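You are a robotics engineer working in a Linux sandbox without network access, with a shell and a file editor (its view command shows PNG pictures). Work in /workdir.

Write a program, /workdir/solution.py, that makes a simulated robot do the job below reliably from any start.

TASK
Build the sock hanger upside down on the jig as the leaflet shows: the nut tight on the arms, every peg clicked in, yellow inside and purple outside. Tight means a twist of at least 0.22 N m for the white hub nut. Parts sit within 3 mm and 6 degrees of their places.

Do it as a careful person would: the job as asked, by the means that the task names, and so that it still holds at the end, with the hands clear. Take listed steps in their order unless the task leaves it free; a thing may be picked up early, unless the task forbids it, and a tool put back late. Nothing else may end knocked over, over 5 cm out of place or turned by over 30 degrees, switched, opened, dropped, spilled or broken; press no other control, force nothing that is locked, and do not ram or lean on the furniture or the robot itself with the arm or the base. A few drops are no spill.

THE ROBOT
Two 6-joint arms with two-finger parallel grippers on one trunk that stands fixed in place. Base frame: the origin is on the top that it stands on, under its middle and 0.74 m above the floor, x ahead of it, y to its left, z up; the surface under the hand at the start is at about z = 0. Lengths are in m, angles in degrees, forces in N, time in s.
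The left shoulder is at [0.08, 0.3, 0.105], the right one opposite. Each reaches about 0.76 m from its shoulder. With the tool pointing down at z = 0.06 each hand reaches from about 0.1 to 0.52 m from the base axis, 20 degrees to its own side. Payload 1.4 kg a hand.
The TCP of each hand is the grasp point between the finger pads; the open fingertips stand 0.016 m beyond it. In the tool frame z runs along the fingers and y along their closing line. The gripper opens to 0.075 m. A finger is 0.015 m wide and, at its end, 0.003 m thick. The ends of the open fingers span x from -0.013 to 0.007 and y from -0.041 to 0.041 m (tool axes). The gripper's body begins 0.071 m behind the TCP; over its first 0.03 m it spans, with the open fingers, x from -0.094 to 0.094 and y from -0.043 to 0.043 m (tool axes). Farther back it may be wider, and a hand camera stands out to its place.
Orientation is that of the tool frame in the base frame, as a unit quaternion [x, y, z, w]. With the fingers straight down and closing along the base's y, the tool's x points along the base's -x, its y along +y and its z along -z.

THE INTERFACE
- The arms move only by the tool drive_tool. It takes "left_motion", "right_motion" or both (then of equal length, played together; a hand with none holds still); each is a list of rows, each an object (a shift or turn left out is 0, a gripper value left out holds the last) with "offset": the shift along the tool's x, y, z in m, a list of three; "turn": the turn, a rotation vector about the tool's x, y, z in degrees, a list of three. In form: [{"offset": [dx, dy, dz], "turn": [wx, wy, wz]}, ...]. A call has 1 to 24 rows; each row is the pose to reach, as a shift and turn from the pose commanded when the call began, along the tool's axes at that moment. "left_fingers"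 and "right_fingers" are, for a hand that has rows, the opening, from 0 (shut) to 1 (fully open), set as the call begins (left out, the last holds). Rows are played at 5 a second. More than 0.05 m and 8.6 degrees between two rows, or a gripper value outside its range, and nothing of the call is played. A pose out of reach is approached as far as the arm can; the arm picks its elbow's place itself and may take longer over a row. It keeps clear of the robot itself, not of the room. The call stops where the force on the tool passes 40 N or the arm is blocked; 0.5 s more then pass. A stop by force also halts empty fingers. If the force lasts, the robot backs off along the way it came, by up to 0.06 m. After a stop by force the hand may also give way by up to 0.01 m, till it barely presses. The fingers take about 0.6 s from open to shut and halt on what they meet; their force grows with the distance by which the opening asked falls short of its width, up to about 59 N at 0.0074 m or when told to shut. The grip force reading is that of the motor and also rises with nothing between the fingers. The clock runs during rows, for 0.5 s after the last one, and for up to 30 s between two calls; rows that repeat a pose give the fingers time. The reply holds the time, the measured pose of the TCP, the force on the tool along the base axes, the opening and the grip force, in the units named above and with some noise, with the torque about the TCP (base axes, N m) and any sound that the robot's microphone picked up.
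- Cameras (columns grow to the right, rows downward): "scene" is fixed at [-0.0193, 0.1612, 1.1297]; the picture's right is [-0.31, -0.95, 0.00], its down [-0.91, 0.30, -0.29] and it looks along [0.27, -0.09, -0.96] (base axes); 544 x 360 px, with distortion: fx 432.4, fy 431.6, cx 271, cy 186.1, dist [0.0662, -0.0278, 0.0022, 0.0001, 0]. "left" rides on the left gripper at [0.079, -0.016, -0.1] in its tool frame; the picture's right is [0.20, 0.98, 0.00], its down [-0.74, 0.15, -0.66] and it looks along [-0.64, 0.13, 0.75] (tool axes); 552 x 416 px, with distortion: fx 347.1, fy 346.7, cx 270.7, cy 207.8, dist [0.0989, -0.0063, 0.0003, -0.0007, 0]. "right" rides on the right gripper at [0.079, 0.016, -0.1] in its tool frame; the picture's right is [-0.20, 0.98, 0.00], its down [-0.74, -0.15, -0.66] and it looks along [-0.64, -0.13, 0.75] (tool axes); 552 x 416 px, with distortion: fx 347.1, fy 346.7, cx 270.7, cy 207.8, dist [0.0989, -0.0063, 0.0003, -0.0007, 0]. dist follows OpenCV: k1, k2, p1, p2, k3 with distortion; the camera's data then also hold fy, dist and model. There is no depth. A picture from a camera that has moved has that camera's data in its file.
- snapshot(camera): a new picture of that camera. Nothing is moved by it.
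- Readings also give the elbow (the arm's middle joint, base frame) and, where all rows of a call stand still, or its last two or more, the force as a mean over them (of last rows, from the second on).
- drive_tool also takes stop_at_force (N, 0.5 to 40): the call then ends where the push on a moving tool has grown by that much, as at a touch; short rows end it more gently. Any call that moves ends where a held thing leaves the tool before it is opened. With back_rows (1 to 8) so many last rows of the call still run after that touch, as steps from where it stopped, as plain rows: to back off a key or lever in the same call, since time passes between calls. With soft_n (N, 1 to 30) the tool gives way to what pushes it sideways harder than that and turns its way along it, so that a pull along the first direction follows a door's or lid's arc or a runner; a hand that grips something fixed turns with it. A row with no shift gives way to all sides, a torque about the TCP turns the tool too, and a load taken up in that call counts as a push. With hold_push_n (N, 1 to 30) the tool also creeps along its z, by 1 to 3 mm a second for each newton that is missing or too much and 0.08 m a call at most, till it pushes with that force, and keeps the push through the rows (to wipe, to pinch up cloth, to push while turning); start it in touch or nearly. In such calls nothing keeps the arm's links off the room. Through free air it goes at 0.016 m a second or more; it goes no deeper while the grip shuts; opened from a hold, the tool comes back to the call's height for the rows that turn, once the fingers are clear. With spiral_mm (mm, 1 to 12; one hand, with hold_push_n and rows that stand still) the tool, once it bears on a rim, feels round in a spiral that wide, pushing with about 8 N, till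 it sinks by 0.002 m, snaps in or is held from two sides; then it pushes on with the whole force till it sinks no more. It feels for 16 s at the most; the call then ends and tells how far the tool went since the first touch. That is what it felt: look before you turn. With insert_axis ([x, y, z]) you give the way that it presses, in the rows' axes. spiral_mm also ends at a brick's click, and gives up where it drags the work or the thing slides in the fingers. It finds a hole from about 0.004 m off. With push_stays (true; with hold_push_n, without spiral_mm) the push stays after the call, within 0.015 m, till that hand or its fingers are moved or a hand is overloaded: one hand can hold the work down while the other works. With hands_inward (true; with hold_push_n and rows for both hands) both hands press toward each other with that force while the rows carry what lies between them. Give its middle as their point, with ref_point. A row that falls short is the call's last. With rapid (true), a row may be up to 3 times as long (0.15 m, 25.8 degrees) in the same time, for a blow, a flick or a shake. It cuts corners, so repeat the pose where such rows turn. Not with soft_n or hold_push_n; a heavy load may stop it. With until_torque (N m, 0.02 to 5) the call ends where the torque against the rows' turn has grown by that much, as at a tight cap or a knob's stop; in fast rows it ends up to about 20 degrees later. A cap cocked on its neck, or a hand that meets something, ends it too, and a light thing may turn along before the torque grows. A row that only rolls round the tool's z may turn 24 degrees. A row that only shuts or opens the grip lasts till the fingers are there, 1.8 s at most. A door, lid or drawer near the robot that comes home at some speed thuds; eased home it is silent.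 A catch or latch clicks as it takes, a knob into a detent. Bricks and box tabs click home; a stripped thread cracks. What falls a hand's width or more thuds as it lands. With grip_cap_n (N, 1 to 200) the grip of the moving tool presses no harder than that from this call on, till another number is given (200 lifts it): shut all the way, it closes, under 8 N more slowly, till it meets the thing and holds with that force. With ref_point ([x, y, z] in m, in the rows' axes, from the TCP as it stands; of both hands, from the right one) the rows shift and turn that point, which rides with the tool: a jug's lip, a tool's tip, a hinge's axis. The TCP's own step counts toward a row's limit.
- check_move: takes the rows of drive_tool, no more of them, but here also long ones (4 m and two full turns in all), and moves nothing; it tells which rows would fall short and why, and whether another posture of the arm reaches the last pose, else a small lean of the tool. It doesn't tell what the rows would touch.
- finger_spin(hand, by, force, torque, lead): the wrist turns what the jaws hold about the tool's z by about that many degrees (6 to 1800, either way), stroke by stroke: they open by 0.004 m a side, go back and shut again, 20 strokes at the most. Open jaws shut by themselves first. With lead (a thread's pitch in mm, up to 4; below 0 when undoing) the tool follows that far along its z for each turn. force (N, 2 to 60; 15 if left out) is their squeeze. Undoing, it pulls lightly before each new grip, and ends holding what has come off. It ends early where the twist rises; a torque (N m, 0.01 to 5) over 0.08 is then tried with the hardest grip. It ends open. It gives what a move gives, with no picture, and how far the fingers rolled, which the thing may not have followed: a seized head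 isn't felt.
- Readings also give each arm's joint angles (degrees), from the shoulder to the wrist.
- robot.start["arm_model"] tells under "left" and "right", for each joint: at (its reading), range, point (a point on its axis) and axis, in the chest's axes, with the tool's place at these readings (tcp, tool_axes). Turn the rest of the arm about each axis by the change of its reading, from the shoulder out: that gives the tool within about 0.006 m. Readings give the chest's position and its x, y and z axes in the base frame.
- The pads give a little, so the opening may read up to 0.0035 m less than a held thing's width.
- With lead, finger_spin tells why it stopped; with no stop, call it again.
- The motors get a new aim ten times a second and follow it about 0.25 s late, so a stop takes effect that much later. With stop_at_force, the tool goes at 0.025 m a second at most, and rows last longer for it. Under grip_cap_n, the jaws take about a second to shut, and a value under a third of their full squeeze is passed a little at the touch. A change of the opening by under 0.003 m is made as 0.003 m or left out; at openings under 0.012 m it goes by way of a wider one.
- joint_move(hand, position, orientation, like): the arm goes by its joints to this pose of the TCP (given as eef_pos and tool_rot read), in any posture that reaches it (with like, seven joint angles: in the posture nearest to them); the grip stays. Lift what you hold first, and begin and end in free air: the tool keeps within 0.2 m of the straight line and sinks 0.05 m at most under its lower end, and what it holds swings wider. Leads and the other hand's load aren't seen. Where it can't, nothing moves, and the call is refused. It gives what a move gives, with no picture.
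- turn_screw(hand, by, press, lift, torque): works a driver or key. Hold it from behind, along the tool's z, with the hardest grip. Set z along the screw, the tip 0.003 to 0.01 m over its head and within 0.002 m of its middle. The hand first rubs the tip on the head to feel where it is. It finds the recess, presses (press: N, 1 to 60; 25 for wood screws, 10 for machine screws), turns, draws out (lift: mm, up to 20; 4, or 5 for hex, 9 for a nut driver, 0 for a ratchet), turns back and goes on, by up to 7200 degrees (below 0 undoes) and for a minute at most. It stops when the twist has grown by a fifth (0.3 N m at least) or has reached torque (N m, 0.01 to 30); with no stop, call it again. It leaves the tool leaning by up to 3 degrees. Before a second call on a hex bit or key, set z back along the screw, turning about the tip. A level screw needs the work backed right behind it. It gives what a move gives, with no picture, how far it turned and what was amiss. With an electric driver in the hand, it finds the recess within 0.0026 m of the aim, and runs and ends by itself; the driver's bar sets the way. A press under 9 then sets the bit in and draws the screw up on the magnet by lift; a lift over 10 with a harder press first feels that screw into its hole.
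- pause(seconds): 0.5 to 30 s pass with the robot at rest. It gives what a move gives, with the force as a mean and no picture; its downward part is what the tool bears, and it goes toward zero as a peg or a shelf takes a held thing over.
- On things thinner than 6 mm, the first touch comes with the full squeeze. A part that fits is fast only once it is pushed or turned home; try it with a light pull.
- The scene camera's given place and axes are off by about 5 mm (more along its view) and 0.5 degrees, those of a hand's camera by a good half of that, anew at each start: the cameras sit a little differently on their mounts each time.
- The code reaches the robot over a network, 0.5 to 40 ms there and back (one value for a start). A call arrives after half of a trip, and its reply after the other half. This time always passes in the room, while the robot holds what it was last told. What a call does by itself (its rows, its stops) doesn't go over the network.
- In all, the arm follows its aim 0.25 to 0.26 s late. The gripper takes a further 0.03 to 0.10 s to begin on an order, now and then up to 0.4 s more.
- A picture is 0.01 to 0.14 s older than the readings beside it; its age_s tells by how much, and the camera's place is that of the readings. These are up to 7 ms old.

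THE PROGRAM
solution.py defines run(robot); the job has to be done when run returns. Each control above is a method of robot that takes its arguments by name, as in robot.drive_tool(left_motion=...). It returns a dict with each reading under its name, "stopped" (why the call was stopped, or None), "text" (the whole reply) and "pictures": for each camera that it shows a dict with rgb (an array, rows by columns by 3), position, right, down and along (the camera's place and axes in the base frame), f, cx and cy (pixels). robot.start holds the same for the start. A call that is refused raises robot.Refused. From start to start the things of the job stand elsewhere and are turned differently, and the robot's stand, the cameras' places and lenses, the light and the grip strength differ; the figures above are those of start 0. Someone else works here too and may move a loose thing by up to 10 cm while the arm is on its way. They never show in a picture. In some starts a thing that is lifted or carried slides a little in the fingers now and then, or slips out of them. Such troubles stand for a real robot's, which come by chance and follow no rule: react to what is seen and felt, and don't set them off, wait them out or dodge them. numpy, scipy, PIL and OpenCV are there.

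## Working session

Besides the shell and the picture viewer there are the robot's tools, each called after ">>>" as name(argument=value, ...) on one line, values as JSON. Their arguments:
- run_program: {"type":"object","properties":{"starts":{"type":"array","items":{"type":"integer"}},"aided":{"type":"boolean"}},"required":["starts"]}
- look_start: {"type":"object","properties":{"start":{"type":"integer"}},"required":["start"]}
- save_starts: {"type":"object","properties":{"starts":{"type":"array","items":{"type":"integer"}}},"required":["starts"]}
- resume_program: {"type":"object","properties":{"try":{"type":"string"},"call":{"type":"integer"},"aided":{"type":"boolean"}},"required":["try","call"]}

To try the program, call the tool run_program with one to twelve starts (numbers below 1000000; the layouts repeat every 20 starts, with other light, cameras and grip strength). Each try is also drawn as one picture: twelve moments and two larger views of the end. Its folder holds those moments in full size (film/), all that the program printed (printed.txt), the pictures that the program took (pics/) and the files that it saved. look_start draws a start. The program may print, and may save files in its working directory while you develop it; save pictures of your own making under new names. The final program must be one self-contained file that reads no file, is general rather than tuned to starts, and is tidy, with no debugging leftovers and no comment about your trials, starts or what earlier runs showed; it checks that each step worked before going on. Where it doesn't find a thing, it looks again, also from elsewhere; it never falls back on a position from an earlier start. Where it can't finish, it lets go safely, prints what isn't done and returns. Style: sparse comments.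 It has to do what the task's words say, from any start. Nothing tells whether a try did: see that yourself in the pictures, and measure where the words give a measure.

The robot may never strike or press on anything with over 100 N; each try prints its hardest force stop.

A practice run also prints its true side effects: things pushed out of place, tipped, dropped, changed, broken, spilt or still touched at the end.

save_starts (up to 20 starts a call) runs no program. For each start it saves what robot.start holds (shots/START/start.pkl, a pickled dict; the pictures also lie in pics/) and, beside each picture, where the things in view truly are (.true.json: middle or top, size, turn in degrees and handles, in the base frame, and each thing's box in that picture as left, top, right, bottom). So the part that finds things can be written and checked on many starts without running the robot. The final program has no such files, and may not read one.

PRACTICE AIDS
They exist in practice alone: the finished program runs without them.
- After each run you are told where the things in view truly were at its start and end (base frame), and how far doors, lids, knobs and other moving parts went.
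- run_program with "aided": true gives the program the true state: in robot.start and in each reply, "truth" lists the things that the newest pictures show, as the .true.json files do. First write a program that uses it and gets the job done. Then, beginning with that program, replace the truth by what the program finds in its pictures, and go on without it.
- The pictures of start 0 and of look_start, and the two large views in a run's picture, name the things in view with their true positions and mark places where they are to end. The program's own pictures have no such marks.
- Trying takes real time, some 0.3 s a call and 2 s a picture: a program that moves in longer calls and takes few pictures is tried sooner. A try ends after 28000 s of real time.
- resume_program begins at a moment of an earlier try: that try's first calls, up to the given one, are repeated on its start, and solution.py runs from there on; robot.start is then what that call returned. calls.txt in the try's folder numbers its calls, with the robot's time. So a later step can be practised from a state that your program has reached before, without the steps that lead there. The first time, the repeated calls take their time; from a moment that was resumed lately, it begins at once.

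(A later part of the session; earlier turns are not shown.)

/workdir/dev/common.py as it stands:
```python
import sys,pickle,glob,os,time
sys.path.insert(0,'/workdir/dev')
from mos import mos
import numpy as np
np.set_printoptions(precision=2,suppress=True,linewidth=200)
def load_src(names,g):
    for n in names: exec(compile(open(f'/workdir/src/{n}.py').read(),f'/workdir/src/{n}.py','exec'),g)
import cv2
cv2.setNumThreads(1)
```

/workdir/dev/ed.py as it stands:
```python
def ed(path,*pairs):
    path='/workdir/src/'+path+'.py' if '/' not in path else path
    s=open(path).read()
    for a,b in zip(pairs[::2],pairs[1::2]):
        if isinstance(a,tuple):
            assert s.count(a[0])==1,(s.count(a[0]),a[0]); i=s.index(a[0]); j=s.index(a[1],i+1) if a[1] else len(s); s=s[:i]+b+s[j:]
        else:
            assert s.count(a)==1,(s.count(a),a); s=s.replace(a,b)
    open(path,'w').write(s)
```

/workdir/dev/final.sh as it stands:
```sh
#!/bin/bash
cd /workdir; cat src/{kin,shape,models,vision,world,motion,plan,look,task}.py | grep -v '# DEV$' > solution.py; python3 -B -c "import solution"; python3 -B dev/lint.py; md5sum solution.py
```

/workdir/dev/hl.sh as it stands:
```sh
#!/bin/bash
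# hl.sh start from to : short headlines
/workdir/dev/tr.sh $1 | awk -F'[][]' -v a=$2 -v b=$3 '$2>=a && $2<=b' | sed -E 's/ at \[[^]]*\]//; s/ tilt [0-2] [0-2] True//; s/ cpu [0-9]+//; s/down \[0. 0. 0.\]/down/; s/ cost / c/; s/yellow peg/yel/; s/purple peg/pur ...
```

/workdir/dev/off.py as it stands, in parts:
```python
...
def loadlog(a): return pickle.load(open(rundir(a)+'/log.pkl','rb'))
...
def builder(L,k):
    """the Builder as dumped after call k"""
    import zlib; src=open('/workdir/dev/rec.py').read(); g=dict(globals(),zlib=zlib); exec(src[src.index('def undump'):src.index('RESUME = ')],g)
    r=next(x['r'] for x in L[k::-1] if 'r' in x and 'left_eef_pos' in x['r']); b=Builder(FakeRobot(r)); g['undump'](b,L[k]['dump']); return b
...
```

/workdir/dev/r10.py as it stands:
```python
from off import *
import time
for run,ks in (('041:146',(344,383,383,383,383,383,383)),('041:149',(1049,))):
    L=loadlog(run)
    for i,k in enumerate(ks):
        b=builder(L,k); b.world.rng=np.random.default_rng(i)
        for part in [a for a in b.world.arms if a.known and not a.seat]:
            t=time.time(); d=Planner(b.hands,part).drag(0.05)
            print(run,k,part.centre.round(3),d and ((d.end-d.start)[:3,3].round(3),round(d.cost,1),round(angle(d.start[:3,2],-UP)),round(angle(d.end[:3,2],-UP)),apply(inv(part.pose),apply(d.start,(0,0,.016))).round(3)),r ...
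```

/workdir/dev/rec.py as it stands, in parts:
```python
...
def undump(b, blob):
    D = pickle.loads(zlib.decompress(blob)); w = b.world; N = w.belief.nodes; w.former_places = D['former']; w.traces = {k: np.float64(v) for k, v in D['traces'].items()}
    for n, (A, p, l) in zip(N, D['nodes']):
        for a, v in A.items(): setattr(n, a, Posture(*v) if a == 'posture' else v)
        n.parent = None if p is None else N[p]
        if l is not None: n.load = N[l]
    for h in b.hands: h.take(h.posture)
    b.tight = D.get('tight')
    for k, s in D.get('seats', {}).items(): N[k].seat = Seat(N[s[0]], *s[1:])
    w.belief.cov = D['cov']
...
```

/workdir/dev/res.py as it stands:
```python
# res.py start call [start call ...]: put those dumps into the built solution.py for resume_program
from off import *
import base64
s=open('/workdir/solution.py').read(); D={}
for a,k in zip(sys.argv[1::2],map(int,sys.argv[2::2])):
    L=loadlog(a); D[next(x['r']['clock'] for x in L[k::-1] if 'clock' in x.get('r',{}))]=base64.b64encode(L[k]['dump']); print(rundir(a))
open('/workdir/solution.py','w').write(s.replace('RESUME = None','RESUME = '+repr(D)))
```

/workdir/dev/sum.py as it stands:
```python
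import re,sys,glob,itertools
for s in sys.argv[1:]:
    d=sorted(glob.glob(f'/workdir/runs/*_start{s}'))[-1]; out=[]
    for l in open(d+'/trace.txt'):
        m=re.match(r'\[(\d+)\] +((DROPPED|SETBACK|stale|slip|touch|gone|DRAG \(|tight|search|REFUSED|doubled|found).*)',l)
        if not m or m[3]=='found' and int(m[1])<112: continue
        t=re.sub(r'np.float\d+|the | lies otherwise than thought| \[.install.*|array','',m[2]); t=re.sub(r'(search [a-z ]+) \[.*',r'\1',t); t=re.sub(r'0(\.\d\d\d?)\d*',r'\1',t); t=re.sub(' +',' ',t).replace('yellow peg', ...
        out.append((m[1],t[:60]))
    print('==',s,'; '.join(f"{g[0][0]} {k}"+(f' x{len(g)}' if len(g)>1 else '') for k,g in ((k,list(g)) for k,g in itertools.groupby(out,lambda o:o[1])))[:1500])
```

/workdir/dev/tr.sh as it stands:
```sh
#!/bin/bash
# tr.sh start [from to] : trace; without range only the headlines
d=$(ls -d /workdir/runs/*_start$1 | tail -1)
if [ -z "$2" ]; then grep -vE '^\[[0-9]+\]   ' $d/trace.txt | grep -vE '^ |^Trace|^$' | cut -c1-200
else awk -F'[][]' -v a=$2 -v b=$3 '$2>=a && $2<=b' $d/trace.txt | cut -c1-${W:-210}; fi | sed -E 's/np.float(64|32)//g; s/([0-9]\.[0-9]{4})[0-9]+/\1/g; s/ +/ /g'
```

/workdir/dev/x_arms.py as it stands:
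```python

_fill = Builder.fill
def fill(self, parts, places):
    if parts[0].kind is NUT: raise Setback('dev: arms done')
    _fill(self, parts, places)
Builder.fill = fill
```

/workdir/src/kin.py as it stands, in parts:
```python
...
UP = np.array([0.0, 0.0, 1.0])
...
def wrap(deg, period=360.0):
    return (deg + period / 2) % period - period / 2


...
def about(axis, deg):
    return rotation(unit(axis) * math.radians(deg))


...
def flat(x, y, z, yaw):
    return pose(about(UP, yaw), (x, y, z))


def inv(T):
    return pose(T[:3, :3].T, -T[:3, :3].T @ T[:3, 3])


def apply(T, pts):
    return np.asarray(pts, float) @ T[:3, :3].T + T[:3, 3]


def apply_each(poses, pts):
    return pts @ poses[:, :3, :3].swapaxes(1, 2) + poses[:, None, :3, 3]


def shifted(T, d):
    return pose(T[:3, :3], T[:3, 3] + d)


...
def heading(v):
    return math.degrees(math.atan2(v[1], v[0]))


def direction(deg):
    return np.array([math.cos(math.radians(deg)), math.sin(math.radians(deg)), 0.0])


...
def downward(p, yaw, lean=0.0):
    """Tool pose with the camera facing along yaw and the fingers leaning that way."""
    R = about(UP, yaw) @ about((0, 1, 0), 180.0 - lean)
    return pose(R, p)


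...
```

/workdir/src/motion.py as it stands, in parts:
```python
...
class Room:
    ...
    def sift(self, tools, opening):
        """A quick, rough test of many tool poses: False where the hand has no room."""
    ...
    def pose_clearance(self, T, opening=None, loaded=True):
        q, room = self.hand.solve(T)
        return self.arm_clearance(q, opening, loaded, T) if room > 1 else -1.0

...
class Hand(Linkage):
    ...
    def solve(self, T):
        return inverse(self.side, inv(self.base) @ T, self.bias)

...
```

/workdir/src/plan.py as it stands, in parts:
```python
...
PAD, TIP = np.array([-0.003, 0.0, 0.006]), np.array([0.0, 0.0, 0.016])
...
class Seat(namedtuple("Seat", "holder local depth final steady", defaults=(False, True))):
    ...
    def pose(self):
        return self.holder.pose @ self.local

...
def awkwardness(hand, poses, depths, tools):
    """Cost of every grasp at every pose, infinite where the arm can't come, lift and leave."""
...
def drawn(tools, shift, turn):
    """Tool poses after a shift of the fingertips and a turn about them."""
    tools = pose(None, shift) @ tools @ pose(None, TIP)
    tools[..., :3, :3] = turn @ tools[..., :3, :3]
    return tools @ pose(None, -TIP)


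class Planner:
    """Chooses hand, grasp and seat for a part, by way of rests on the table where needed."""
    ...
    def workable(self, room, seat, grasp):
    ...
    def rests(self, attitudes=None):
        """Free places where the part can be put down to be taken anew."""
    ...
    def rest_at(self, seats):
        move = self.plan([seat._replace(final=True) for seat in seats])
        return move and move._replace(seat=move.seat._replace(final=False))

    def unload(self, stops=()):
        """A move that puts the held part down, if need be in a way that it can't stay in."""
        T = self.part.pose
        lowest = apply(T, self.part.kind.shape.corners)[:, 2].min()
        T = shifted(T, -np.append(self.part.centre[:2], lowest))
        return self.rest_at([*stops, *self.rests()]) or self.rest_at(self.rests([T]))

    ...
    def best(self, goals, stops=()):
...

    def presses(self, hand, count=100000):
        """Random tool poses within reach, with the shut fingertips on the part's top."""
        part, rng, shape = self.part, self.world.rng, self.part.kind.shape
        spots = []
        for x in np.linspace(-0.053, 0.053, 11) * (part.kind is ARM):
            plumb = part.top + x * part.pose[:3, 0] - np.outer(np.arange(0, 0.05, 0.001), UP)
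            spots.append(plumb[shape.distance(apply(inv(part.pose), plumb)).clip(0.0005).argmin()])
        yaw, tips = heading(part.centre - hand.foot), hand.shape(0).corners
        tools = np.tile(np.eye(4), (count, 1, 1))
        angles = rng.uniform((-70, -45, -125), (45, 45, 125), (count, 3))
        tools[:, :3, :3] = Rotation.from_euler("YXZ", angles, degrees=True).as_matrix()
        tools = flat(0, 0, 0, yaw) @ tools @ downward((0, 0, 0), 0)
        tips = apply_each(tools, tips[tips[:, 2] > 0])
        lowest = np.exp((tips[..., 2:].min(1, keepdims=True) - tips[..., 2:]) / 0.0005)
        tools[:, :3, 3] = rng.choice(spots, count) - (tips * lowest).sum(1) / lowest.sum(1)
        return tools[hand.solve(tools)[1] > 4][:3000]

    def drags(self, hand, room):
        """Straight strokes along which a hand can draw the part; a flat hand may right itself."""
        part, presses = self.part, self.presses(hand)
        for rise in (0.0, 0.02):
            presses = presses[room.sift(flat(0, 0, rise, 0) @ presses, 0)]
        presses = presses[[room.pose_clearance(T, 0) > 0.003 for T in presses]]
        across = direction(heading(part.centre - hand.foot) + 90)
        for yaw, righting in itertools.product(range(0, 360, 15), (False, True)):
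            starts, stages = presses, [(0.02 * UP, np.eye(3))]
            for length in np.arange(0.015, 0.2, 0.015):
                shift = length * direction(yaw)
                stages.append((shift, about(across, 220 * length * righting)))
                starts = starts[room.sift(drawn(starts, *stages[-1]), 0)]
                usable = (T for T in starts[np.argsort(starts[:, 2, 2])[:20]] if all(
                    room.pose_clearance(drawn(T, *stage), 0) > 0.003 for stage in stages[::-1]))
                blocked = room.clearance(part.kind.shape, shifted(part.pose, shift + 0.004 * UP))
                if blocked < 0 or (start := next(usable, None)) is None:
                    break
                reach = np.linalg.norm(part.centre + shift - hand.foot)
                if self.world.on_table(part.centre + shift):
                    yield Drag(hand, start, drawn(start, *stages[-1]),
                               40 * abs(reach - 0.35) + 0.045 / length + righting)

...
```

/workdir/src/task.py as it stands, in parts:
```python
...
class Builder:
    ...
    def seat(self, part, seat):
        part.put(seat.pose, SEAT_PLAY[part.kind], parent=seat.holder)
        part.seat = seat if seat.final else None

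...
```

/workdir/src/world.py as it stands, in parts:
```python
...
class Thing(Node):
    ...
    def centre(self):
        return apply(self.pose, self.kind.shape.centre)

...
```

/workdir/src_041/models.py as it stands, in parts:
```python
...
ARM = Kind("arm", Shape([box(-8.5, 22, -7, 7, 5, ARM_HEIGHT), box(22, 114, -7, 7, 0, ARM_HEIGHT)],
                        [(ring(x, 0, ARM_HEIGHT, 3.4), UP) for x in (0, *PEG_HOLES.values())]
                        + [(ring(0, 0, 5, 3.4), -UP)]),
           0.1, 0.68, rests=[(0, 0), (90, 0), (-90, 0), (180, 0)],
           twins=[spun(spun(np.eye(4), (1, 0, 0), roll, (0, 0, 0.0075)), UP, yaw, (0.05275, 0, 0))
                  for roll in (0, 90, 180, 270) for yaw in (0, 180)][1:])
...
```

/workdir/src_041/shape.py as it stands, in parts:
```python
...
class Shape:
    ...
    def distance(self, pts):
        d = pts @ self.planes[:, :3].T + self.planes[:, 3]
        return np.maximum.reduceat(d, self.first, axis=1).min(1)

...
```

```bash
cd /workdir; grep -E "^\[(1[5-9]|2[0-3]|4[5-9]|50)\]" runs/043_start146/trace.txt | cut -c1-220; cd dev; python3 - <<'E'
from off import *
np.set_printoptions(precision=1,suppress=True)
L=loadlog('043:146')
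for k in (17,18,19,20,21,22,33,34,35,46,47,48,49,50,51,52):
    e=L[k]; print(k,e['call'],e.get('q'),[(t['centre'],t['yaw'],t['tilt']) for t in e['r'].get('truth') or [] if t['name']=='hanger arm' and t['centre'][2]<.03])
E
```

```text
[16]   look arm 94 s66 r5 x2 +0pegs
[17]    l 664.9 tcp [782.03 197.22  30.4 ] lag [ 0.46 -0.68  2.61] F [-6.8, -0.5, 1.4] M [0.0, -0.02, 0.0] w 0 40.1   settle [ 0.36 -0.68  2.64]
[18]    l 670.2 tcp [717.85 256.34  13.31] lag [ -8.12   6.74 -14.07] F [1.4, 0.1, 1.5] M [0.03, -0.1, 0.03] w 0 40.7  
[19]    l 671.6 tcp [721.18 257.49  26.34] lag [0.77 2.37 2.95] F [-3.3, -0.8, -0.4] M [0.02, -0.02, 0.01] w 0 40  
[19] SETBACK out of reach ['install', 'make_reachable', 'drag', 'slide', 'trace', 'joints_for']
[19] search arm [0.23 0.27 0.01]
[20]    l 673 tcp [721.41 258.    25.95] lag [0.57 1.87 3.35] F [-0.52, -0.13, -0.7] M [-0.01, -0.02, -0.01] w 0.004 0  
[21]    l 678.5 tcp [258.96 271.45  98.29] lag [-1.8  -0.26  0.26] F [2.8, -0.4, 0.2] M [-0.03, -0.01, 0.01] w 0.004 0  
[23]   look  +0pegs
[23] search arm [0.76 0.29 0.01]
[45]   look arm 87 s66 r9 x1 +0pegs
[46]    l 737.2 tcp [769.   308.69  30.03] lag [-0.1  -0.65 -0.6 ] F [-8.0, -0.7, -0.3] M [0.05, -0.04, 0.0] w 0 40.1   settle [-0.05 -0.44 -0.62]
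[47]    l 742.6 tcp [696.34 349.51  23.52] lag [-20.43   5.   -26.74] F [-2.4, -1.8, 2.6] M [-0.01, -0.1, 0.04] w 0 40.4  
[48]    l 747.9 tcp [608.77 403.63  26.91] lag [0.85 1.84 0.95] F [3.7, 0.8, -0.1] M [0.01, 0.04, 0.05] w 0 39.5  
[48] SETBACK out of reach ['install', 'make_reachable', 'drag', 'slide', 'trace', 'joints_for']
[48] search arm [0.58 0.37 0.01]
[49]    l 749.3 tcp [608.36 404.03  23.88] lag [1.15 1.54 3.95] F [2.47, 0.36, -0.1] M [-0.04, 0.02, -0.03] w 0.004 0  
[50]    l 751.1 tcp [554.2  405.11  88.26] lag [-0.57  0.89  3.02] F [8.0, 3.8, 0.7] M [0.0, -0.03, -0.04] w 0.004 0  
17 drive_tool [ 1.8 80.  24.6 13.8 76.2 77.8] [([0.824, 0.229, 0.008], -130.0, 0)]
18 drive_tool [-3.8 76.5 20.6 44.7 73.8 72. ] [([0.786, 0.265, 0.007], -146.0, 90)]
19 drive_tool [-4.  74.5 22.9 42.6 73.1 72.1] [([0.786, 0.265, 0.007], -146.0, 90)]
20 drive_tool [-4.1 73.9 24.2 41.6 73.  72.1] [([0.786, 0.265, 0.007], -146.0, 90)]
21 drive_tool [ -1.7  -1.8 114.3  83.3  93.1  89.8] [([0.786, 0.265, 0.007], -146.0, 90)]
22 joint_move None [([0.786, 0.265, 0.007], -146.0, 90)]
33 drive_tool [-10.7  57.7  46.9  68.9  71.1  75.2] [([0.742, 0.283, 0.008], -147.0, 180)]
34 drive_tool [-10.8  57.7  41.8  73.7  71.1  75.1] [([0.742, 0.283, 0.008], -147.0, 180)]
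35 snapshot None [([0.742, 0.283, 0.008], -147.0, 180)]
46 drive_tool [-2.6 64.9 50.3  8.8 96.9 89.9] [([0.742, 0.283, 0.008], -147.0, 180)]
47 drive_tool [-7.4 57.8 51.9 33.5 94.3 85.2] [([0.679, 0.314, 0.008], -133.0, 180)]
48 drive_tool [-13.3  65.1  27.5  73.5  96.3  77.6] [([0.662, 0.327, 0.007], -133.0, 90)]
49 drive_tool [-13.3  63.9  30.6  71.5  96.5  77.6] [([0.662, 0.327, 0.007], -133.0, 90)]
50 drive_tool [-23.9  47.9  52.7  71.3  67.6  84.1] [([0.662, 0.327, 0.007], -133.0, 90)]
51 joint_move None [([0.662, 0.327, 0.007], -133.0, 90)]
52 snapshot None [([0.662, 0.327, 0.007], -133.0, 90)]
```

```bash
cd /workdir/dev; python3 - <<'E'
from ed import ed
ed('plan',('                shift = length * direction(yaw)\n','                blocked = room'),'''                shift, turn = length * direction(yaw), about(across, 180 * length * righting)
                stages += [(shift, turn), (shift + 0.02 * UP, turn)]
                for stage in stages[-2:]:
                    starts = starts[room.sift(drawn(starts, *stage), 0)]
                usable = (T for T in starts[np.argsort(starts[:, 2, 2])[:20]] if all(
                    room.pose_clearance(drawn(T, *stage), 0) > 0.003 for stage in stages[::-1]))
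''','drawn(start, *stages[-1])','drawn(start, shift, turn)')
E
timeout 500 python3 r10.py | sed 's/np.float64//g'; cd ..; bash dev/mk.sh src/task.py dev/x_arms.py && cd dev && python3 res.py 041:146 383
```

```text
041:146 344 [0.68 0.3  0.01] (array([-0.14,  0.14,  0.  ]), (-0.4), 21, 21, array([0.07, 0.  , 0.02])) 7
041:146 344 [0.83 0.23 0.01] None 1
041:146 383 [0.83 0.23 0.01] None 1
041:146 383 [0.83 0.23 0.01] None 1
041:146 383 [0.83 0.23 0.01] None 1
041:146 383 [0.83 0.23 0.01] (array([-0.03,  0.05,  0.  ]), (17.3), 64, 54, array([ 0.1 , -0.  ,  0.02])) 1
041:146 383 [0.83 0.23 0.01] (array([0.  , 0.06, 0.  ]), (17.4), 67, 67, array([ 0.07, -0.  ,  0.02])) 1
041:146 383 [0.83 0.23 0.01] None 1
041:149 1049 [0.79 0.35 0.01] (array([-0.16,  0.1 ,  0.01]), (5.1), 46, 11, array([ 0.02, -0.01,  0.02])) 8
041:149 1049 [0.73 0.23 0.01] (array([-0.14,  0.14,  0.  ]), (3.4), 35, 35, array([0.05, 0.01, 0.02])) 3
/workdir/runs/041_start146
```

>>> resume_program(try="041_start146", call=383, aided=true)

```text
start 146: the program ran to its end; ended at 701 s after 35 calls; force stops 0; side effects: none; picture: runs/044_start146/film.png
truly, at the start (base frame, m): hanger hub middle [0.184, -0.183, 0.041], turned 32.0 degrees; hanger arm middle [0.276, 0.284, 0.008], turned 27.0 degrees; hanger arm middle [0.624, 0.404, 0.008], turned -35.0 degrees; hanger arm middle [0.328, 0.415, 0.008], turned 124.0 degrees; hanger arm middle [0.534, 0.553, 0.008], turned 26.0 degrees; hanger arm middle [0.678, 0.3, 0.008], turned -154.0 degrees; hanger arm middle [0.773, 0.269, 0.008], turned -128.0 degrees; white hub nut middle [0.213, -0.233, 0.011], turned -131.0 degrees; yellow hanger peg middle [0.203, 0.094, 0.037], turned -135.0 degrees; yellow hanger peg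 middle [0.202, 0.025, 0.037], turned -135.0 degrees; yellow hanger peg middle [0.132, 0.023, 0.037], turned -135.0 degrees; yellow hanger peg middle [0.131, -0.046, 0.037], turned -135.0 degrees; yellow hanger peg middle [0.235, -0.009, 0.037], turned -135.0 degrees; yellow hanger peg middle [0.2, -0.045, 0.037], turned -135.0 degrees; purple hanger peg middle [0.168, 0.059, 0.037], turned -135.0 degrees; purple hanger peg middle [0.097, -0.012, 0.037], turned -135.0 degrees
truly, at the end (base frame, m): hanger hub middle [0.452, 0.184, 0.062], turned 45.0 degrees; hanger arm middle [0.398, 0.131, 0.078], turned -135.0 degrees; hanger arm middle [0.526, 0.165, 0.078], turned -15.0 degrees; hanger arm middle [0.433, 0.259, 0.078], turned 105.0 degrees; hanger arm middle [0.507, 0.239, 0.078], turned 45.0 degrees; hanger arm middle [0.378, 0.205, 0.078], turned 165.0 degrees; hanger arm middle [0.824, 0.229, 0.008], turned -130.0 degrees; white hub nut middle [0.213, -0.233, 0.011], turned -131.0 degrees; yellow hanger peg middle [0.203, 0.094, 0.037], turned -135.0 degrees; yellow hanger peg middle [0.202, 0.025, 0.037], turned -135.0 degrees; yellow hanger peg middle [0.132, 0.023, 0.037], turned -135.0 degrees; yellow hanger peg middle [0.131, -0.046, 0.037], turned -135.0 degrees; yellow hanger peg middle [0.235, -0.009, 0.037], turned -135.0 degrees; yellow hanger peg middle [0.2, -0.045, 0.037], turned -135.0 degrees; purple hanger peg middle [0.168, 0.059, 0.037], turned -135.0 degrees; purple hanger peg middle [0.097, -0.012, 0.037], turned -135.0 degrees
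Stopped: the arm can't be reached.
Not done: 1 x nut not mounted, 1 x arm not mounted, 6 x yellow peg not mounted, 6 x purple peg not mounted, 1 x nut not tight.
cpu 16
```

```bash
cd /workdir; bash dev/hl.sh 146 0 400 | cut -c1-130 | grep -v "SETBACK the arm can't\|changed\|seated" | head -40
```

```text
[0] DRAG False
[4] DRAG False
[8] DRAG None
[11] DRAG None
[14] DRAG None
[17] DRAG None
[20] DRAG None
[24] DRAG None
[28] DRAG None
```

```bash
cd /workdir/dev; python3 - <<'E'
from ed import ed
ed('plan',('    def presses(','        across = direction('),'''    def touches(self, hand, draws):
        """Tool poses with the shut fingertips on the part, by lean, sway, roll and mm along it."""
        part, shape = self.part, self.part.kind.shape
        places, spots = np.linspace(-53, 53, 11) * (part.kind is ARM), []
        for x in places / 1000:
            plumb = part.top + x * part.pose[:3, 0] - np.outer(np.arange(0, 0.05, 0.001), UP)
            spots.append(plumb[shape.distance(apply(inv(part.pose), plumb)).clip(0.0005).argmin()])
        tools, tips = np.tile(np.eye(4), (len(draws), 1, 1)), hand.shape(0).corners
        tools[:, :3, :3] = Rotation.from_euler("YXZ", draws[:, :3], degrees=True).as_matrix()
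        tools = flat(0, 0, 0, heading(part.centre - hand.foot)) @ tools @ downward((0, 0, 0), 0)
        tips = apply_each(tools, tips[tips[:, 2] > 0])
        lowest = np.exp((tips[..., 2:].min(1, keepdims=True) - tips[..., 2:]) / 0.0005)
        tools[:, :3, 3] = np.array(spots)[abs(draws[:, 3:] - places).argmin(1)]
        tools[:, :3, 3] -= (tips * lowest).sum(1) / lowest.sum(1)
        return tools

    def presses(self, hand, room):
        """Random touches that have room; where they are rare, more are drawn near the best."""
        rng, found = self.world.rng, []
        draws = rng.uniform((-70, -45, -125, -58), (45, 45, 125, 58), (30000, 4))
        for _ in range(5):
            tools = self.touches(hand, draws)
            kept = np.flatnonzero(hand.solve(tools)[1] > 4)[:3000]
            kept = kept[room.sift(tools[kept], 0)]
            gaps = np.array([room.pose_clearance(T, 0) for T in tools[kept]])
            found += list(tools[kept[gaps > 0.003]])
            if len(found) > 500 or not len(kept):
                break
            draws = rng.normal(rng.choice(draws[kept[np.argsort(-gaps)[:12]]], 1000), (2, 5, 6, 7))
        return np.reshape(found, (-1, 4, 4))

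    def drags(self, hand, room):
        """Straight strokes along which a hand can draw the part; a flat hand may right itself."""
        part, presses = self.part, self.presses(hand, room)
''','''                usable = (T for T in starts[np.argsort(starts[:, 2, 2])[:20]] if all(
''','''                steepest = starts[np.argsort(starts[:, 2, 2])]
                usable = (T for T in (*steepest[:20], *steepest[20::len(starts) // 40 + 1]) if all(
''')
E
timeout 560 python3 r10.py | sed 's/np.float64//g'
```

```text
041:146 344 [0.68 0.3  0.01] (array([-0.14,  0.14,  0.  ]), (-0.4), 19, 19, array([0.08, 0.01, 0.02])) 14
041:146 344 [0.83 0.23 0.01] None 2
041:146 383 [0.83 0.23 0.01] (array([-0.12,  0.13,  0.01]), (12.9), 63, 32, array([0.09, 0.  , 0.02])) 4
041:146 383 [0.83 0.23 0.01] (array([-0.11,  0.12,  0.01]), (13.4), 62, 33, array([0.1 , 0.  , 0.02])) 3
041:146 383 [0.83 0.23 0.01] (array([-0.11,  0.12,  0.01]), (13.4), 63, 34, array([ 0.1 , -0.  ,  0.02])) 3
041:146 383 [0.83 0.23 0.01] (array([-0.12,  0.13,  0.01]), (12.9), 63, 32, array([0.1 , 0.  , 0.02])) 3
041:146 383 [0.83 0.23 0.01] (array([-0.12,  0.13,  0.01]), (12.9), 63, 32, array([0.1 , 0.  , 0.02])) 4
041:146 383 [0.83 0.23 0.01] (array([-0.12,  0.13,  0.01]), (12.9), 63, 32, array([0.1 , 0.  , 0.02])) 3
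041:149 1049 [0.79 0.35 0.01] (array([-0.17,  0.1 ,  0.  ]), (4.1), 56, 56, array([0.08, 0.  , 0.02])) 17
041:149 1049 [0.73 0.23 0.01] (array([-0.14,  0.14,  0.  ]), (3.4), 34, 34, array([0.05, 0.01, 0.02])) 10
```

```bash
cd /workdir; bash dev/mk.sh src/task.py dev/x_arms.py && cd dev && python3 res.py 041:146 383
```

```text
/workdir/runs/041_start146
```

>>> resume_program(try="041_start146", call=383, aided=true)

```text
start 146: the program ran to its end; ended at 781 s after 73 calls; force stops 0; side effects: none; picture: runs/045_start146/film.png
truly, at the start (base frame, m): hanger hub middle [0.184, -0.183, 0.041], turned 32.0 degrees; hanger arm middle [0.276, 0.284, 0.008], turned 27.0 degrees; hanger arm middle [0.624, 0.404, 0.008], turned -35.0 degrees; hanger arm middle [0.328, 0.415, 0.008], turned 124.0 degrees; hanger arm middle [0.534, 0.553, 0.008], turned 26.0 degrees; hanger arm middle [0.678, 0.3, 0.008], turned -154.0 degrees; hanger arm middle [0.773, 0.269, 0.008], turned -128.0 degrees; white hub nut middle [0.213, -0.233, 0.011], turned -131.0 degrees; yellow hanger peg middle [0.203, 0.094, 0.037], turned -135.0 degrees; yellow hanger peg middle [0.202, 0.025, 0.037], turned -135.0 degrees; yellow hanger peg middle [0.132, 0.023, 0.037], turned -135.0 degrees; yellow hanger peg middle [0.131, -0.046, 0.037], turned -135.0 degrees; yellow hanger peg middle [0.235, -0.009, 0.037], turned -135.0 degrees; yellow hanger peg middle [0.2, -0.045, 0.037], turned -135.0 degrees; purple hanger peg middle [0.168, 0.059, 0.037], turned -135.0 degrees; purple hanger peg middle [0.097, -0.012, 0.037], turned -135.0 degrees
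truly, at the end (base frame, m): hanger hub middle [0.452, 0.184, 0.062], turned 45.0 degrees; hanger arm middle [0.398, 0.131, 0.078], turned -135.0 degrees; hanger arm middle [0.526, 0.165, 0.078], turned -15.0 degrees; hanger arm middle [0.433, 0.259, 0.078], turned 105.0 degrees; hanger arm middle [0.507, 0.239, 0.078], turned 45.0 degrees; hanger arm middle [0.378, 0.205, 0.078], turned 165.0 degrees; hanger arm middle [0.496, 0.461, 0.008], turned -161.0 degrees; white hub nut middle [0.213, -0.233, 0.011], turned -131.0 degrees; yellow hanger peg middle [0.203, 0.094, 0.037], turned -135.0 degrees; yellow hanger peg middle [0.202, 0.025, 0.037], turned -135.0 degrees; yellow hanger peg middle [0.132, 0.023, 0.037], turned -135.0 degrees; yellow hanger peg middle [0.131, -0.046, 0.037], turned -135.0 degrees; yellow hanger peg middle [0.235, -0.009, 0.037], turned -135.0 degrees; yellow hanger peg middle [0.2, -0.045, 0.037], turned -135.0 degrees; purple hanger peg middle [0.168, 0.059, 0.037], turned -135.0 degrees; purple hanger peg middle [0.097, -0.012, 0.037], turned -135.0 degrees
Stopped: the arm can't be reached.
Not done: 1 x nut not mounted, 1 x arm not mounted, 6 x yellow peg not mounted, 6 x purple peg not mounted, 1 x nut not tight.
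cpu 31
```

```bash
cd /workdir; bash dev/hl.sh 146 0 400 | cut -c1-130 | grep -v "SETBACK the arm can't\|changed\|seated" | head -40
```

```text
[0] DRAG False
[4] DRAG False
[8] DRAG (array([-0.11, 0.12, 0.01]), 29.6999, (13.3544))
[19] DRAG (array([-0.16, 0.1 , 0. ]), 35.0999, (4.9818))
[27] search arm [0.23 0.27 0.01]
[31] search arm [0.59 0.37 0.01]
[34] search arm [0.23 0.27 0.01]
[37] search arm [0.65 0.31 0.01]
[40] PICK arm [0.71 0.31 0.01] left c18.62 w 0.014 lean 48 48 to [ 0.38 -0.24 0. ] tilt 0 0 False
[53] gripped arm 0.0134 0.014 ((0.0009), 0.2813)
[55] slip 0.3201 0.7366 ((0.0048), 1.3610)
[55] DRAG False
[55] DRAG False
[55] DRAG False
[55] DRAG False
[55] DRAG False
[55] DRAG False
[55] DRAG False
```

```bash
cd /workdir; grep -E "^\[(40|5[0-9]|6[0-3])\]" runs/045_start146/trace.txt | grep -v "DRAG\|SETBACK" | cut -c1-200; cd dev; cat > r11.py <<'E'
from off import *
np.set_printoptions(precision=1,suppress=True)
L=loadlog('045:146'); b=builder(L,55); w=b.world; h=b.hands[0]; part=h.load
G=inv(part.local); print(apply(G,PAD)*1000,G[:3,2],G[:3,0], 'lowest',apply(G,h.shape().probes)[:,2].min()*1000)
P=Planner(b.hands,part)
T=part.pose; T=shifted(T,-np.append(part.centre[:2],apply(T,ARM.shape.corners)[:,2].min()))
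for att in (None,None,[T],[T]):
    seats=P.rests(att); c=awkwardness(h,[s.pose for s in seats],[0]*len(seats),[G])[:,0]; ok=np.flatnonzero(np.isfinite(c))
    print(len(seats),len(ok),sum(P.workable(P.rooms[0],seats[k],P.grasps[0]) for k in ok),np.sort([P.rooms[0].pose_clearance(seats[k].pose@G,.024,False)*1000 for k in ok])[-5:])
low = np.array([(0.099, 0, -0.084), (-0.099, 0.047, -0.059), (-0.099, -0.047, -0.059)]); print(apply(G,low)[:,2]*1000,apply(T@G,low)[:,2]*1000)
E
python3 r11.py
```

```text
[40]   found arm [0.71 0.31 0.01]
[40]   look lea 26 s28 r12 x3|lea 26 s28 r12 x3|arm 92 s100 r60 x1 +0pegs
[40] PICK arm [0.71 0.31 0.01] left cost 18.62 w 0.014 at [39.33  0.   19.78] lean 48 48 to [ 0.38 -0.24  0.  ] tilt 0 0 False cpu 24
[50]    l 742 tcp [712.62 320.94  24.12] lag [-0.61 -1.58 -3.08] F [-8.0, -0.4, 0.1] M [-0.03, -0.06, -0.05] w 0.059 0.1  
[51]    l 744.7 tcp [711.48 320.65  19.43] lag [0.62 0.18 2.23] F [1.8, 0.5, 0.8] M [0.03, -0.03, 0.04] w 0.059 0   settle [0.56 0.12 2.23]
[52]    l 745.9 tcp [711.31 320.69  18.  ] lag [0.72 0.08 3.63] F [3.76, 0.42, -0.03] M [-0.02, 0.06, 0.01] w 0.018 0.1  
[53]    l 747.4 tcp [711.14 320.75  21.35] lag [ 0.92 -0.02  0.33] F [-4.21, -0.58, -0.48] M [-0.03, -0.05, 0.01] w 0.0134 51.4  
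[53] gripped arm 0.0134 0.014 (np.float64(0.0009603328696662456), 0.281380016583919)
[54]    l 748.8 tcp [711.01 320.81  33.03] lag [ 0.03 -0.31 -0.18] F [10.3, 1.9, 0.1] M [-0.03, 0.06, -0.04] w 0.0132 52.1  
[55] changed False
[55] slip 0.3201 0.7366 (np.float64(0.0048652532292548), 1.3610116354328263)
[55]   look arm* 74 s90 r60 x0 +0pegs
[56]    l 759.4 tcp [225.64 495.41 207.09] lag [-1.9  -0.31 -0.25] F [0.9, 1.3, 0.6] M [0.05, 0.01, -0.02] w 0.0132 51.8  
[58]    l 763.7 tcp [512.71 469.89  44.05] lag [ 3.08 -1.41 -0.86] F [-5.2, -3.0, -1.1] M [0.04, 0.02, 0.0] w 0.0132 52.1  
[60]   look arm* 76 s90 r4 x12 +0pegs
[61]    l 765.7 tcp [514.66 468.14  37.05] lag [ 0.86 -0.85 -3.1 ] F [-0.3, 0.7, 0.5] M [-0.03, 0.03, -0.03] w 0.0132 51.7  
[62]   look arm* 74 s90 r4 x4 +0pegs
[63]    l 768.5 tcp [515.12 467.99  34.12] lag [0.8  0.3  1.06] F [0.6, -0.8, -0.5] M [-0.02, -0.03, -0.02] w 0.0132 51.6   settle [0.67 0.48 1.07]
[37.9  0.6 15.2] [-0.7 -0.  -0.7] [ 0.7 -0.  -0.7] lowest -0.46454005998416636
240 0 0 []
288 0 0 []
60 0 0 []
72 0 0 []
[  0.2 130.9 129. ] [  1.3 126.  134.5]
```

```bash
cd /workdir/dev; python3 - <<'E'
from ed import ed
ed('plan','''        return self.rest_at([*stops, *self.rests()]) or self.rest_at(self.rests([T]))
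''','''        move = self.rest_at([*stops, *self.rests()])
        for rise in (0.0, 0.005, 0.012):
            move = move or self.rest_at(self.rests([shifted(T, rise * UP)]))
        return move
''')
E
cd ..; bash dev/mk.sh src/task.py dev/x_arms.py && cd dev && python3 res.py 041:146 383
```

```text
/workdir/runs/041_start146
```

>>> resume_program(try="041_start146", call=383, aided=true)

```text
start 146: the program ran to its end; ended at 952 s after 194 calls; force stops 0; side effects: none; picture: runs/046_start146/film.png
truly, at the start (base frame, m): hanger hub middle [0.184, -0.183, 0.041], turned 32.0 degrees; hanger arm middle [0.276, 0.284, 0.008], turned 27.0 degrees; hanger arm middle [0.624, 0.404, 0.008], turned -35.0 degrees; hanger arm middle [0.328, 0.415, 0.008], turned 124.0 degrees; hanger arm middle [0.534, 0.553, 0.008], turned 26.0 degrees; hanger arm middle [0.678, 0.3, 0.008], turned -154.0 degrees; hanger arm middle [0.773, 0.269, 0.008], turned -128.0 degrees; white hub nut middle [0.213, -0.233, 0.011], turned -131.0 degrees; yellow hanger peg middle [0.203, 0.094, 0.037], turned -135.0 degrees; yellow hanger peg middle [0.202, 0.025, 0.037], turned -135.0 degrees; yellow hanger peg middle [0.132, 0.023, 0.037], turned -135.0 degrees; yellow hanger peg middle [0.131, -0.046, 0.037], turned -135.0 degrees; yellow hanger peg middle [0.235, -0.009, 0.037], turned -135.0 degrees; yellow hanger peg middle [0.2, -0.045, 0.037], turned -135.0 degrees; purple hanger peg middle [0.168, 0.059, 0.037], turned -135.0 degrees; purple hanger peg middle [0.097, -0.012, 0.037], turned -135.0 degrees
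truly, at the end (base frame, m): hanger hub middle [0.453, 0.185, 0.062], turned 45.0 degrees; hanger arm middle [0.398, 0.131, 0.078], turned -135.0 degrees; hanger arm middle [0.526, 0.165, 0.078], turned -15.0 degrees; hanger arm middle [0.433, 0.259, 0.078], turned 104.0 degrees; hanger arm middle [0.507, 0.238, 0.078], turned 45.0 degrees; hanger arm middle [0.378, 0.205, 0.078], turned 165.0 degrees; hanger arm middle [0.472, 0.111, 0.078], turned -75.0 degrees; white hub nut middle [0.213, -0.233, 0.011], turned -131.0 degrees; yellow hanger peg middle [0.203, 0.094, 0.037], turned -135.0 degrees; yellow hanger peg middle [0.202, 0.025, 0.037], turned -135.0 degrees; yellow hanger peg middle [0.132, 0.023, 0.037], turned -135.0 degrees; yellow hanger peg middle [0.131, -0.046, 0.037], turned -135.0 degrees; yellow hanger peg middle [0.235, -0.009, 0.037], turned -135.0 degrees; yellow hanger peg middle [0.2, -0.045, 0.037], turned -135.0 degrees; purple hanger peg middle [0.168, 0.059, 0.037], turned -135.0 degrees; purple hanger peg middle [0.097, -0.012, 0.037], turned -135.0 degrees
Stopped: dev: arms done.
Not done: 1 x nut not mounted, 6 x yellow peg not mounted, 6 x purple peg not mounted, 1 x nut not tight.
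cpu 34
```

```bash
cd /workdir; bash dev/hl.sh 146 0 400 | cut -c1-130 | grep -v "SETBACK the arm can't\|changed" | head -40
```

```text
[0] DRAG False
[4] DRAG False
[8] DRAG (array([-0.11, 0.12, 0.01]), 29.6999, (13.3613))
[18] PICK arm [0.73 0.3 0.01] left c16.28 w 0.014 lean 43 43 to [ 0.41 -0.29 0. ] tilt 0 0 False
[32] gripped arm 0 0.014 ((0.0007), 0.2248)
[34] SETBACK the grip on the arm failed ['install', 'pick']
[34] search arm [0.23 0.27 0.01]
[40] search arm [0.73 0.3 0.01]
[43] DRAG (array([-0.14, 0.14, 0. ]), 1.7075e-06, (7.1546))
[54] search arm [0.58 0.34 0.01]
[58] PICK arm [0.59 0.35 0.01] left c22.59 w 0.014 lean 19 19 to [ 0.62 0.46 -0. ] tilt 0 0 False
[71] gripped arm 0.0134 0.014 ((0.0005), 0.0959)
[73] PUT arm [0.59 0.35 0.02] left c15.69 w 0.0134 lean 19 18 to [ 0.59 0.45 -0. ] tilt 4 0 False
[83] PICK arm [0.53 0.45 0.01] left c12.2 w 0.014 lean 30 30 to [ 0.35 -0.27 0. ] tilt 0 0 False
[97] gripped arm 0.0134 0.014 ((0.0005), 0.1477)
[99] PUT arm [0.53 0.45 0.02] left c10.56 w 0.0134 lean 29 30 to [ 0.37 -0.24 -0. ] tilt 1 0 False
[110] PICK arm [ 0.34 -0.19 0.01] right c6.692 w 0.014 lean 0 0 to [ 0.31 -0.15 0. ] tilt 0 0 False
[128] gripped arm 0.0134 0.014 ((0.0005), 0.2072)
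[130] PUT arm [ 0.34 -0.2 0.02] right c6.229 w 0.0134 lean 0 0 to [ 0.31 -0.15 -0. ] tilt 1 0 False
[141] PICK arm [ 0.34 -0.2 0.01] left c2.905 w 0.014 lean 30 30 to [0.46 0.16 0.07]
[158] gripped arm 0.0134 0.014 ((0.0013), 0.1000)
[160] PUT arm [ 0.34 -0.2 0.02] left c1.945 w 0.0134 lean 30 30 to [0.46 0.16 0.07]
[169] down [0.06 0.3 0.02]
[172] seated arm [ 0.56 0.53 -0.43] 0.298
[176] seated arm [-0.53 -0.11 -0.23] 0.1235
[179] seated arm [ 0.12 0.81 -0.25] 0.2661
[182] seated arm [-0.42 0.24 -0.23] 0.2714
[185] seated arm [-0.16 0.19 -0.06] 0.662
[188] seated arm [-0.77 -0.29 -0.35] 0.3786
[191] seated arm [ 0.38 -0.27 -0.12] 0.4848
```

```bash
cd /workdir/dev; cat > r12.py <<'E'
from off import *
L=loadlog('045:146'); b=builder(L,55); m=Planner(b.hands,b.hands[0].load).unload(); print('unload',m and m.seat.pose[:3,3].round(3))
for st in (140,143,145,149,159):
    L=loadlog(f'041:{st}'); pegs=[]; hub=None; arms={}
    for k,e in enumerate(L):
        for t in (e.get('r') or {}).get('truth') or []:
            if t['name']=='hanger hub': hub=t
            if hub and 'peg' in t['name'] and abs(t['centre'][2]-.106)<.0015:
                d=np.subtract(t['centre'],hub['centre'])
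                pegs=[p for p in pegs if np.linalg.norm(p[0]-d)>.02]+[(d,t,hub['yaw'],k)]
    print(st,len(L),len(pegs),' '.join(f"{t['name'][0]}{np.hypot(*d[:2])*1000:.0f}/{wrap(heading(d)-y,60):.1f}/{wrap(t['yaw']-y,60):.0f}/{t['tilt']}@{k}" for d,t,y,k in pegs))
E
python3 r12.py; cd ..; python3 dev/sum.py 140 145 143 159 | cut -c1-900
```

```text
unload [ 0.36 -0.23  0.01]
140 1272 8 y79/0.7/0/0@1271 y81/-0.3/1/0@1271 y80/0.9/1/0@1271 y80/-0.1/1/0@1271 y79/-0.5/0/0@1271 y80/-0.7/0/0@1271 p125/-0.8/0/0@1271 p126/0.6/1/0@1271
143 1186 9 p127/1.2/1/1@931 y80/0.0/0/0@1185 y80/0.7/0/0@1185 y80/-0.1/0/0@1185 y79/0.7/1/0@1185 y80/-0.1/0/0@1185 y81/-0.3/2/0@1185 p126/0.4/0/1@1185 p126/0.0/0/0@1185
145 1371 9 p126/0.0/-2/1@1367 y80/0.0/0/0@1370 y81/-0.3/0/0@1370 y79/0.0/1/0@1370 y80/-0.9/0/0@1370 y80/-0.7/-1/0@1370 y79/0.5/2/0@1370 p126/0.0/-1/0@1370 p125/0.8/1/0@1370
149 2215 8 y80/-0.5/-1/0@2214 y80/0.9/1/0@2214 y81/-0.1/0/0@2214 y80/0.4/0/0@2214 y81/-0.6/-1/0@2214 y79/0.0/0/0@2214 p126/-0.6/-2/0@2214 p127/-0.6/-2/1@2214
159 1238 9 p125/1.1/2/0@1054 y81/-0.3/-1/0@1237 y80/-0.7/0/0@1237 y80/-0.7/1/0@1237 y79/0.5/3/0@1237 y79/1.5/1/0@1237 y80/0.9/1/0@1237 p125/0.9/0/1@1237 p127/-0.2/0/0@1237
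== 140 119 stale hub; 123 gone pur .073; 123 found pur [ .29 -.33 .02]; 130 stale hub; 303 slip .63 .791 ((.001), 3.879117993519349); 360 search nut x5; 379 found nut [0.5 .05 .01]; 545 tight .014
== 145 332 stale arm; 332 search arm x5; 348 found arm [.46 .23 .01]; 593 tight .014; 950 ! grip on pur failed
== 143 193 slip .638 .807 ((.001), 3.694553621598184); 546 tight .014
== 159 110 search hub x2; 116 found nut [ .67 -.25 .01]; 116 search hub x5; 131 found hub [ .54 -.22 .06]; 134 stale hub; 196 slip .356 .787 ((.002), 1.022764982954526); 218 slip .665 .825 ((.002), .207); 304 slip .375 .787 ((.001), 4.933873419872924); 304 stale arm has slid in fingers; 604 tight .014
```

```bash
cd /workdir; bash dev/final.sh; rm -rf src_047; cp -r src src_047; cp solution.py final_b.py; wc -l solution.py; grep -n "DEV\|note(\|truth\|open(\|pickle" solution.py; awk 'length>100' solution.py | head; md5sum solution.py
```

```text
undefined []
unused ['run']
unused attrs set()
_add_solid {'edges'}
2714 lines
e72a52e21c693cdee9a72580b1b9df4c  solution.py
2713 solution.py
e72a52e21c693cdee9a72580b1b9df4c  solution.py
```

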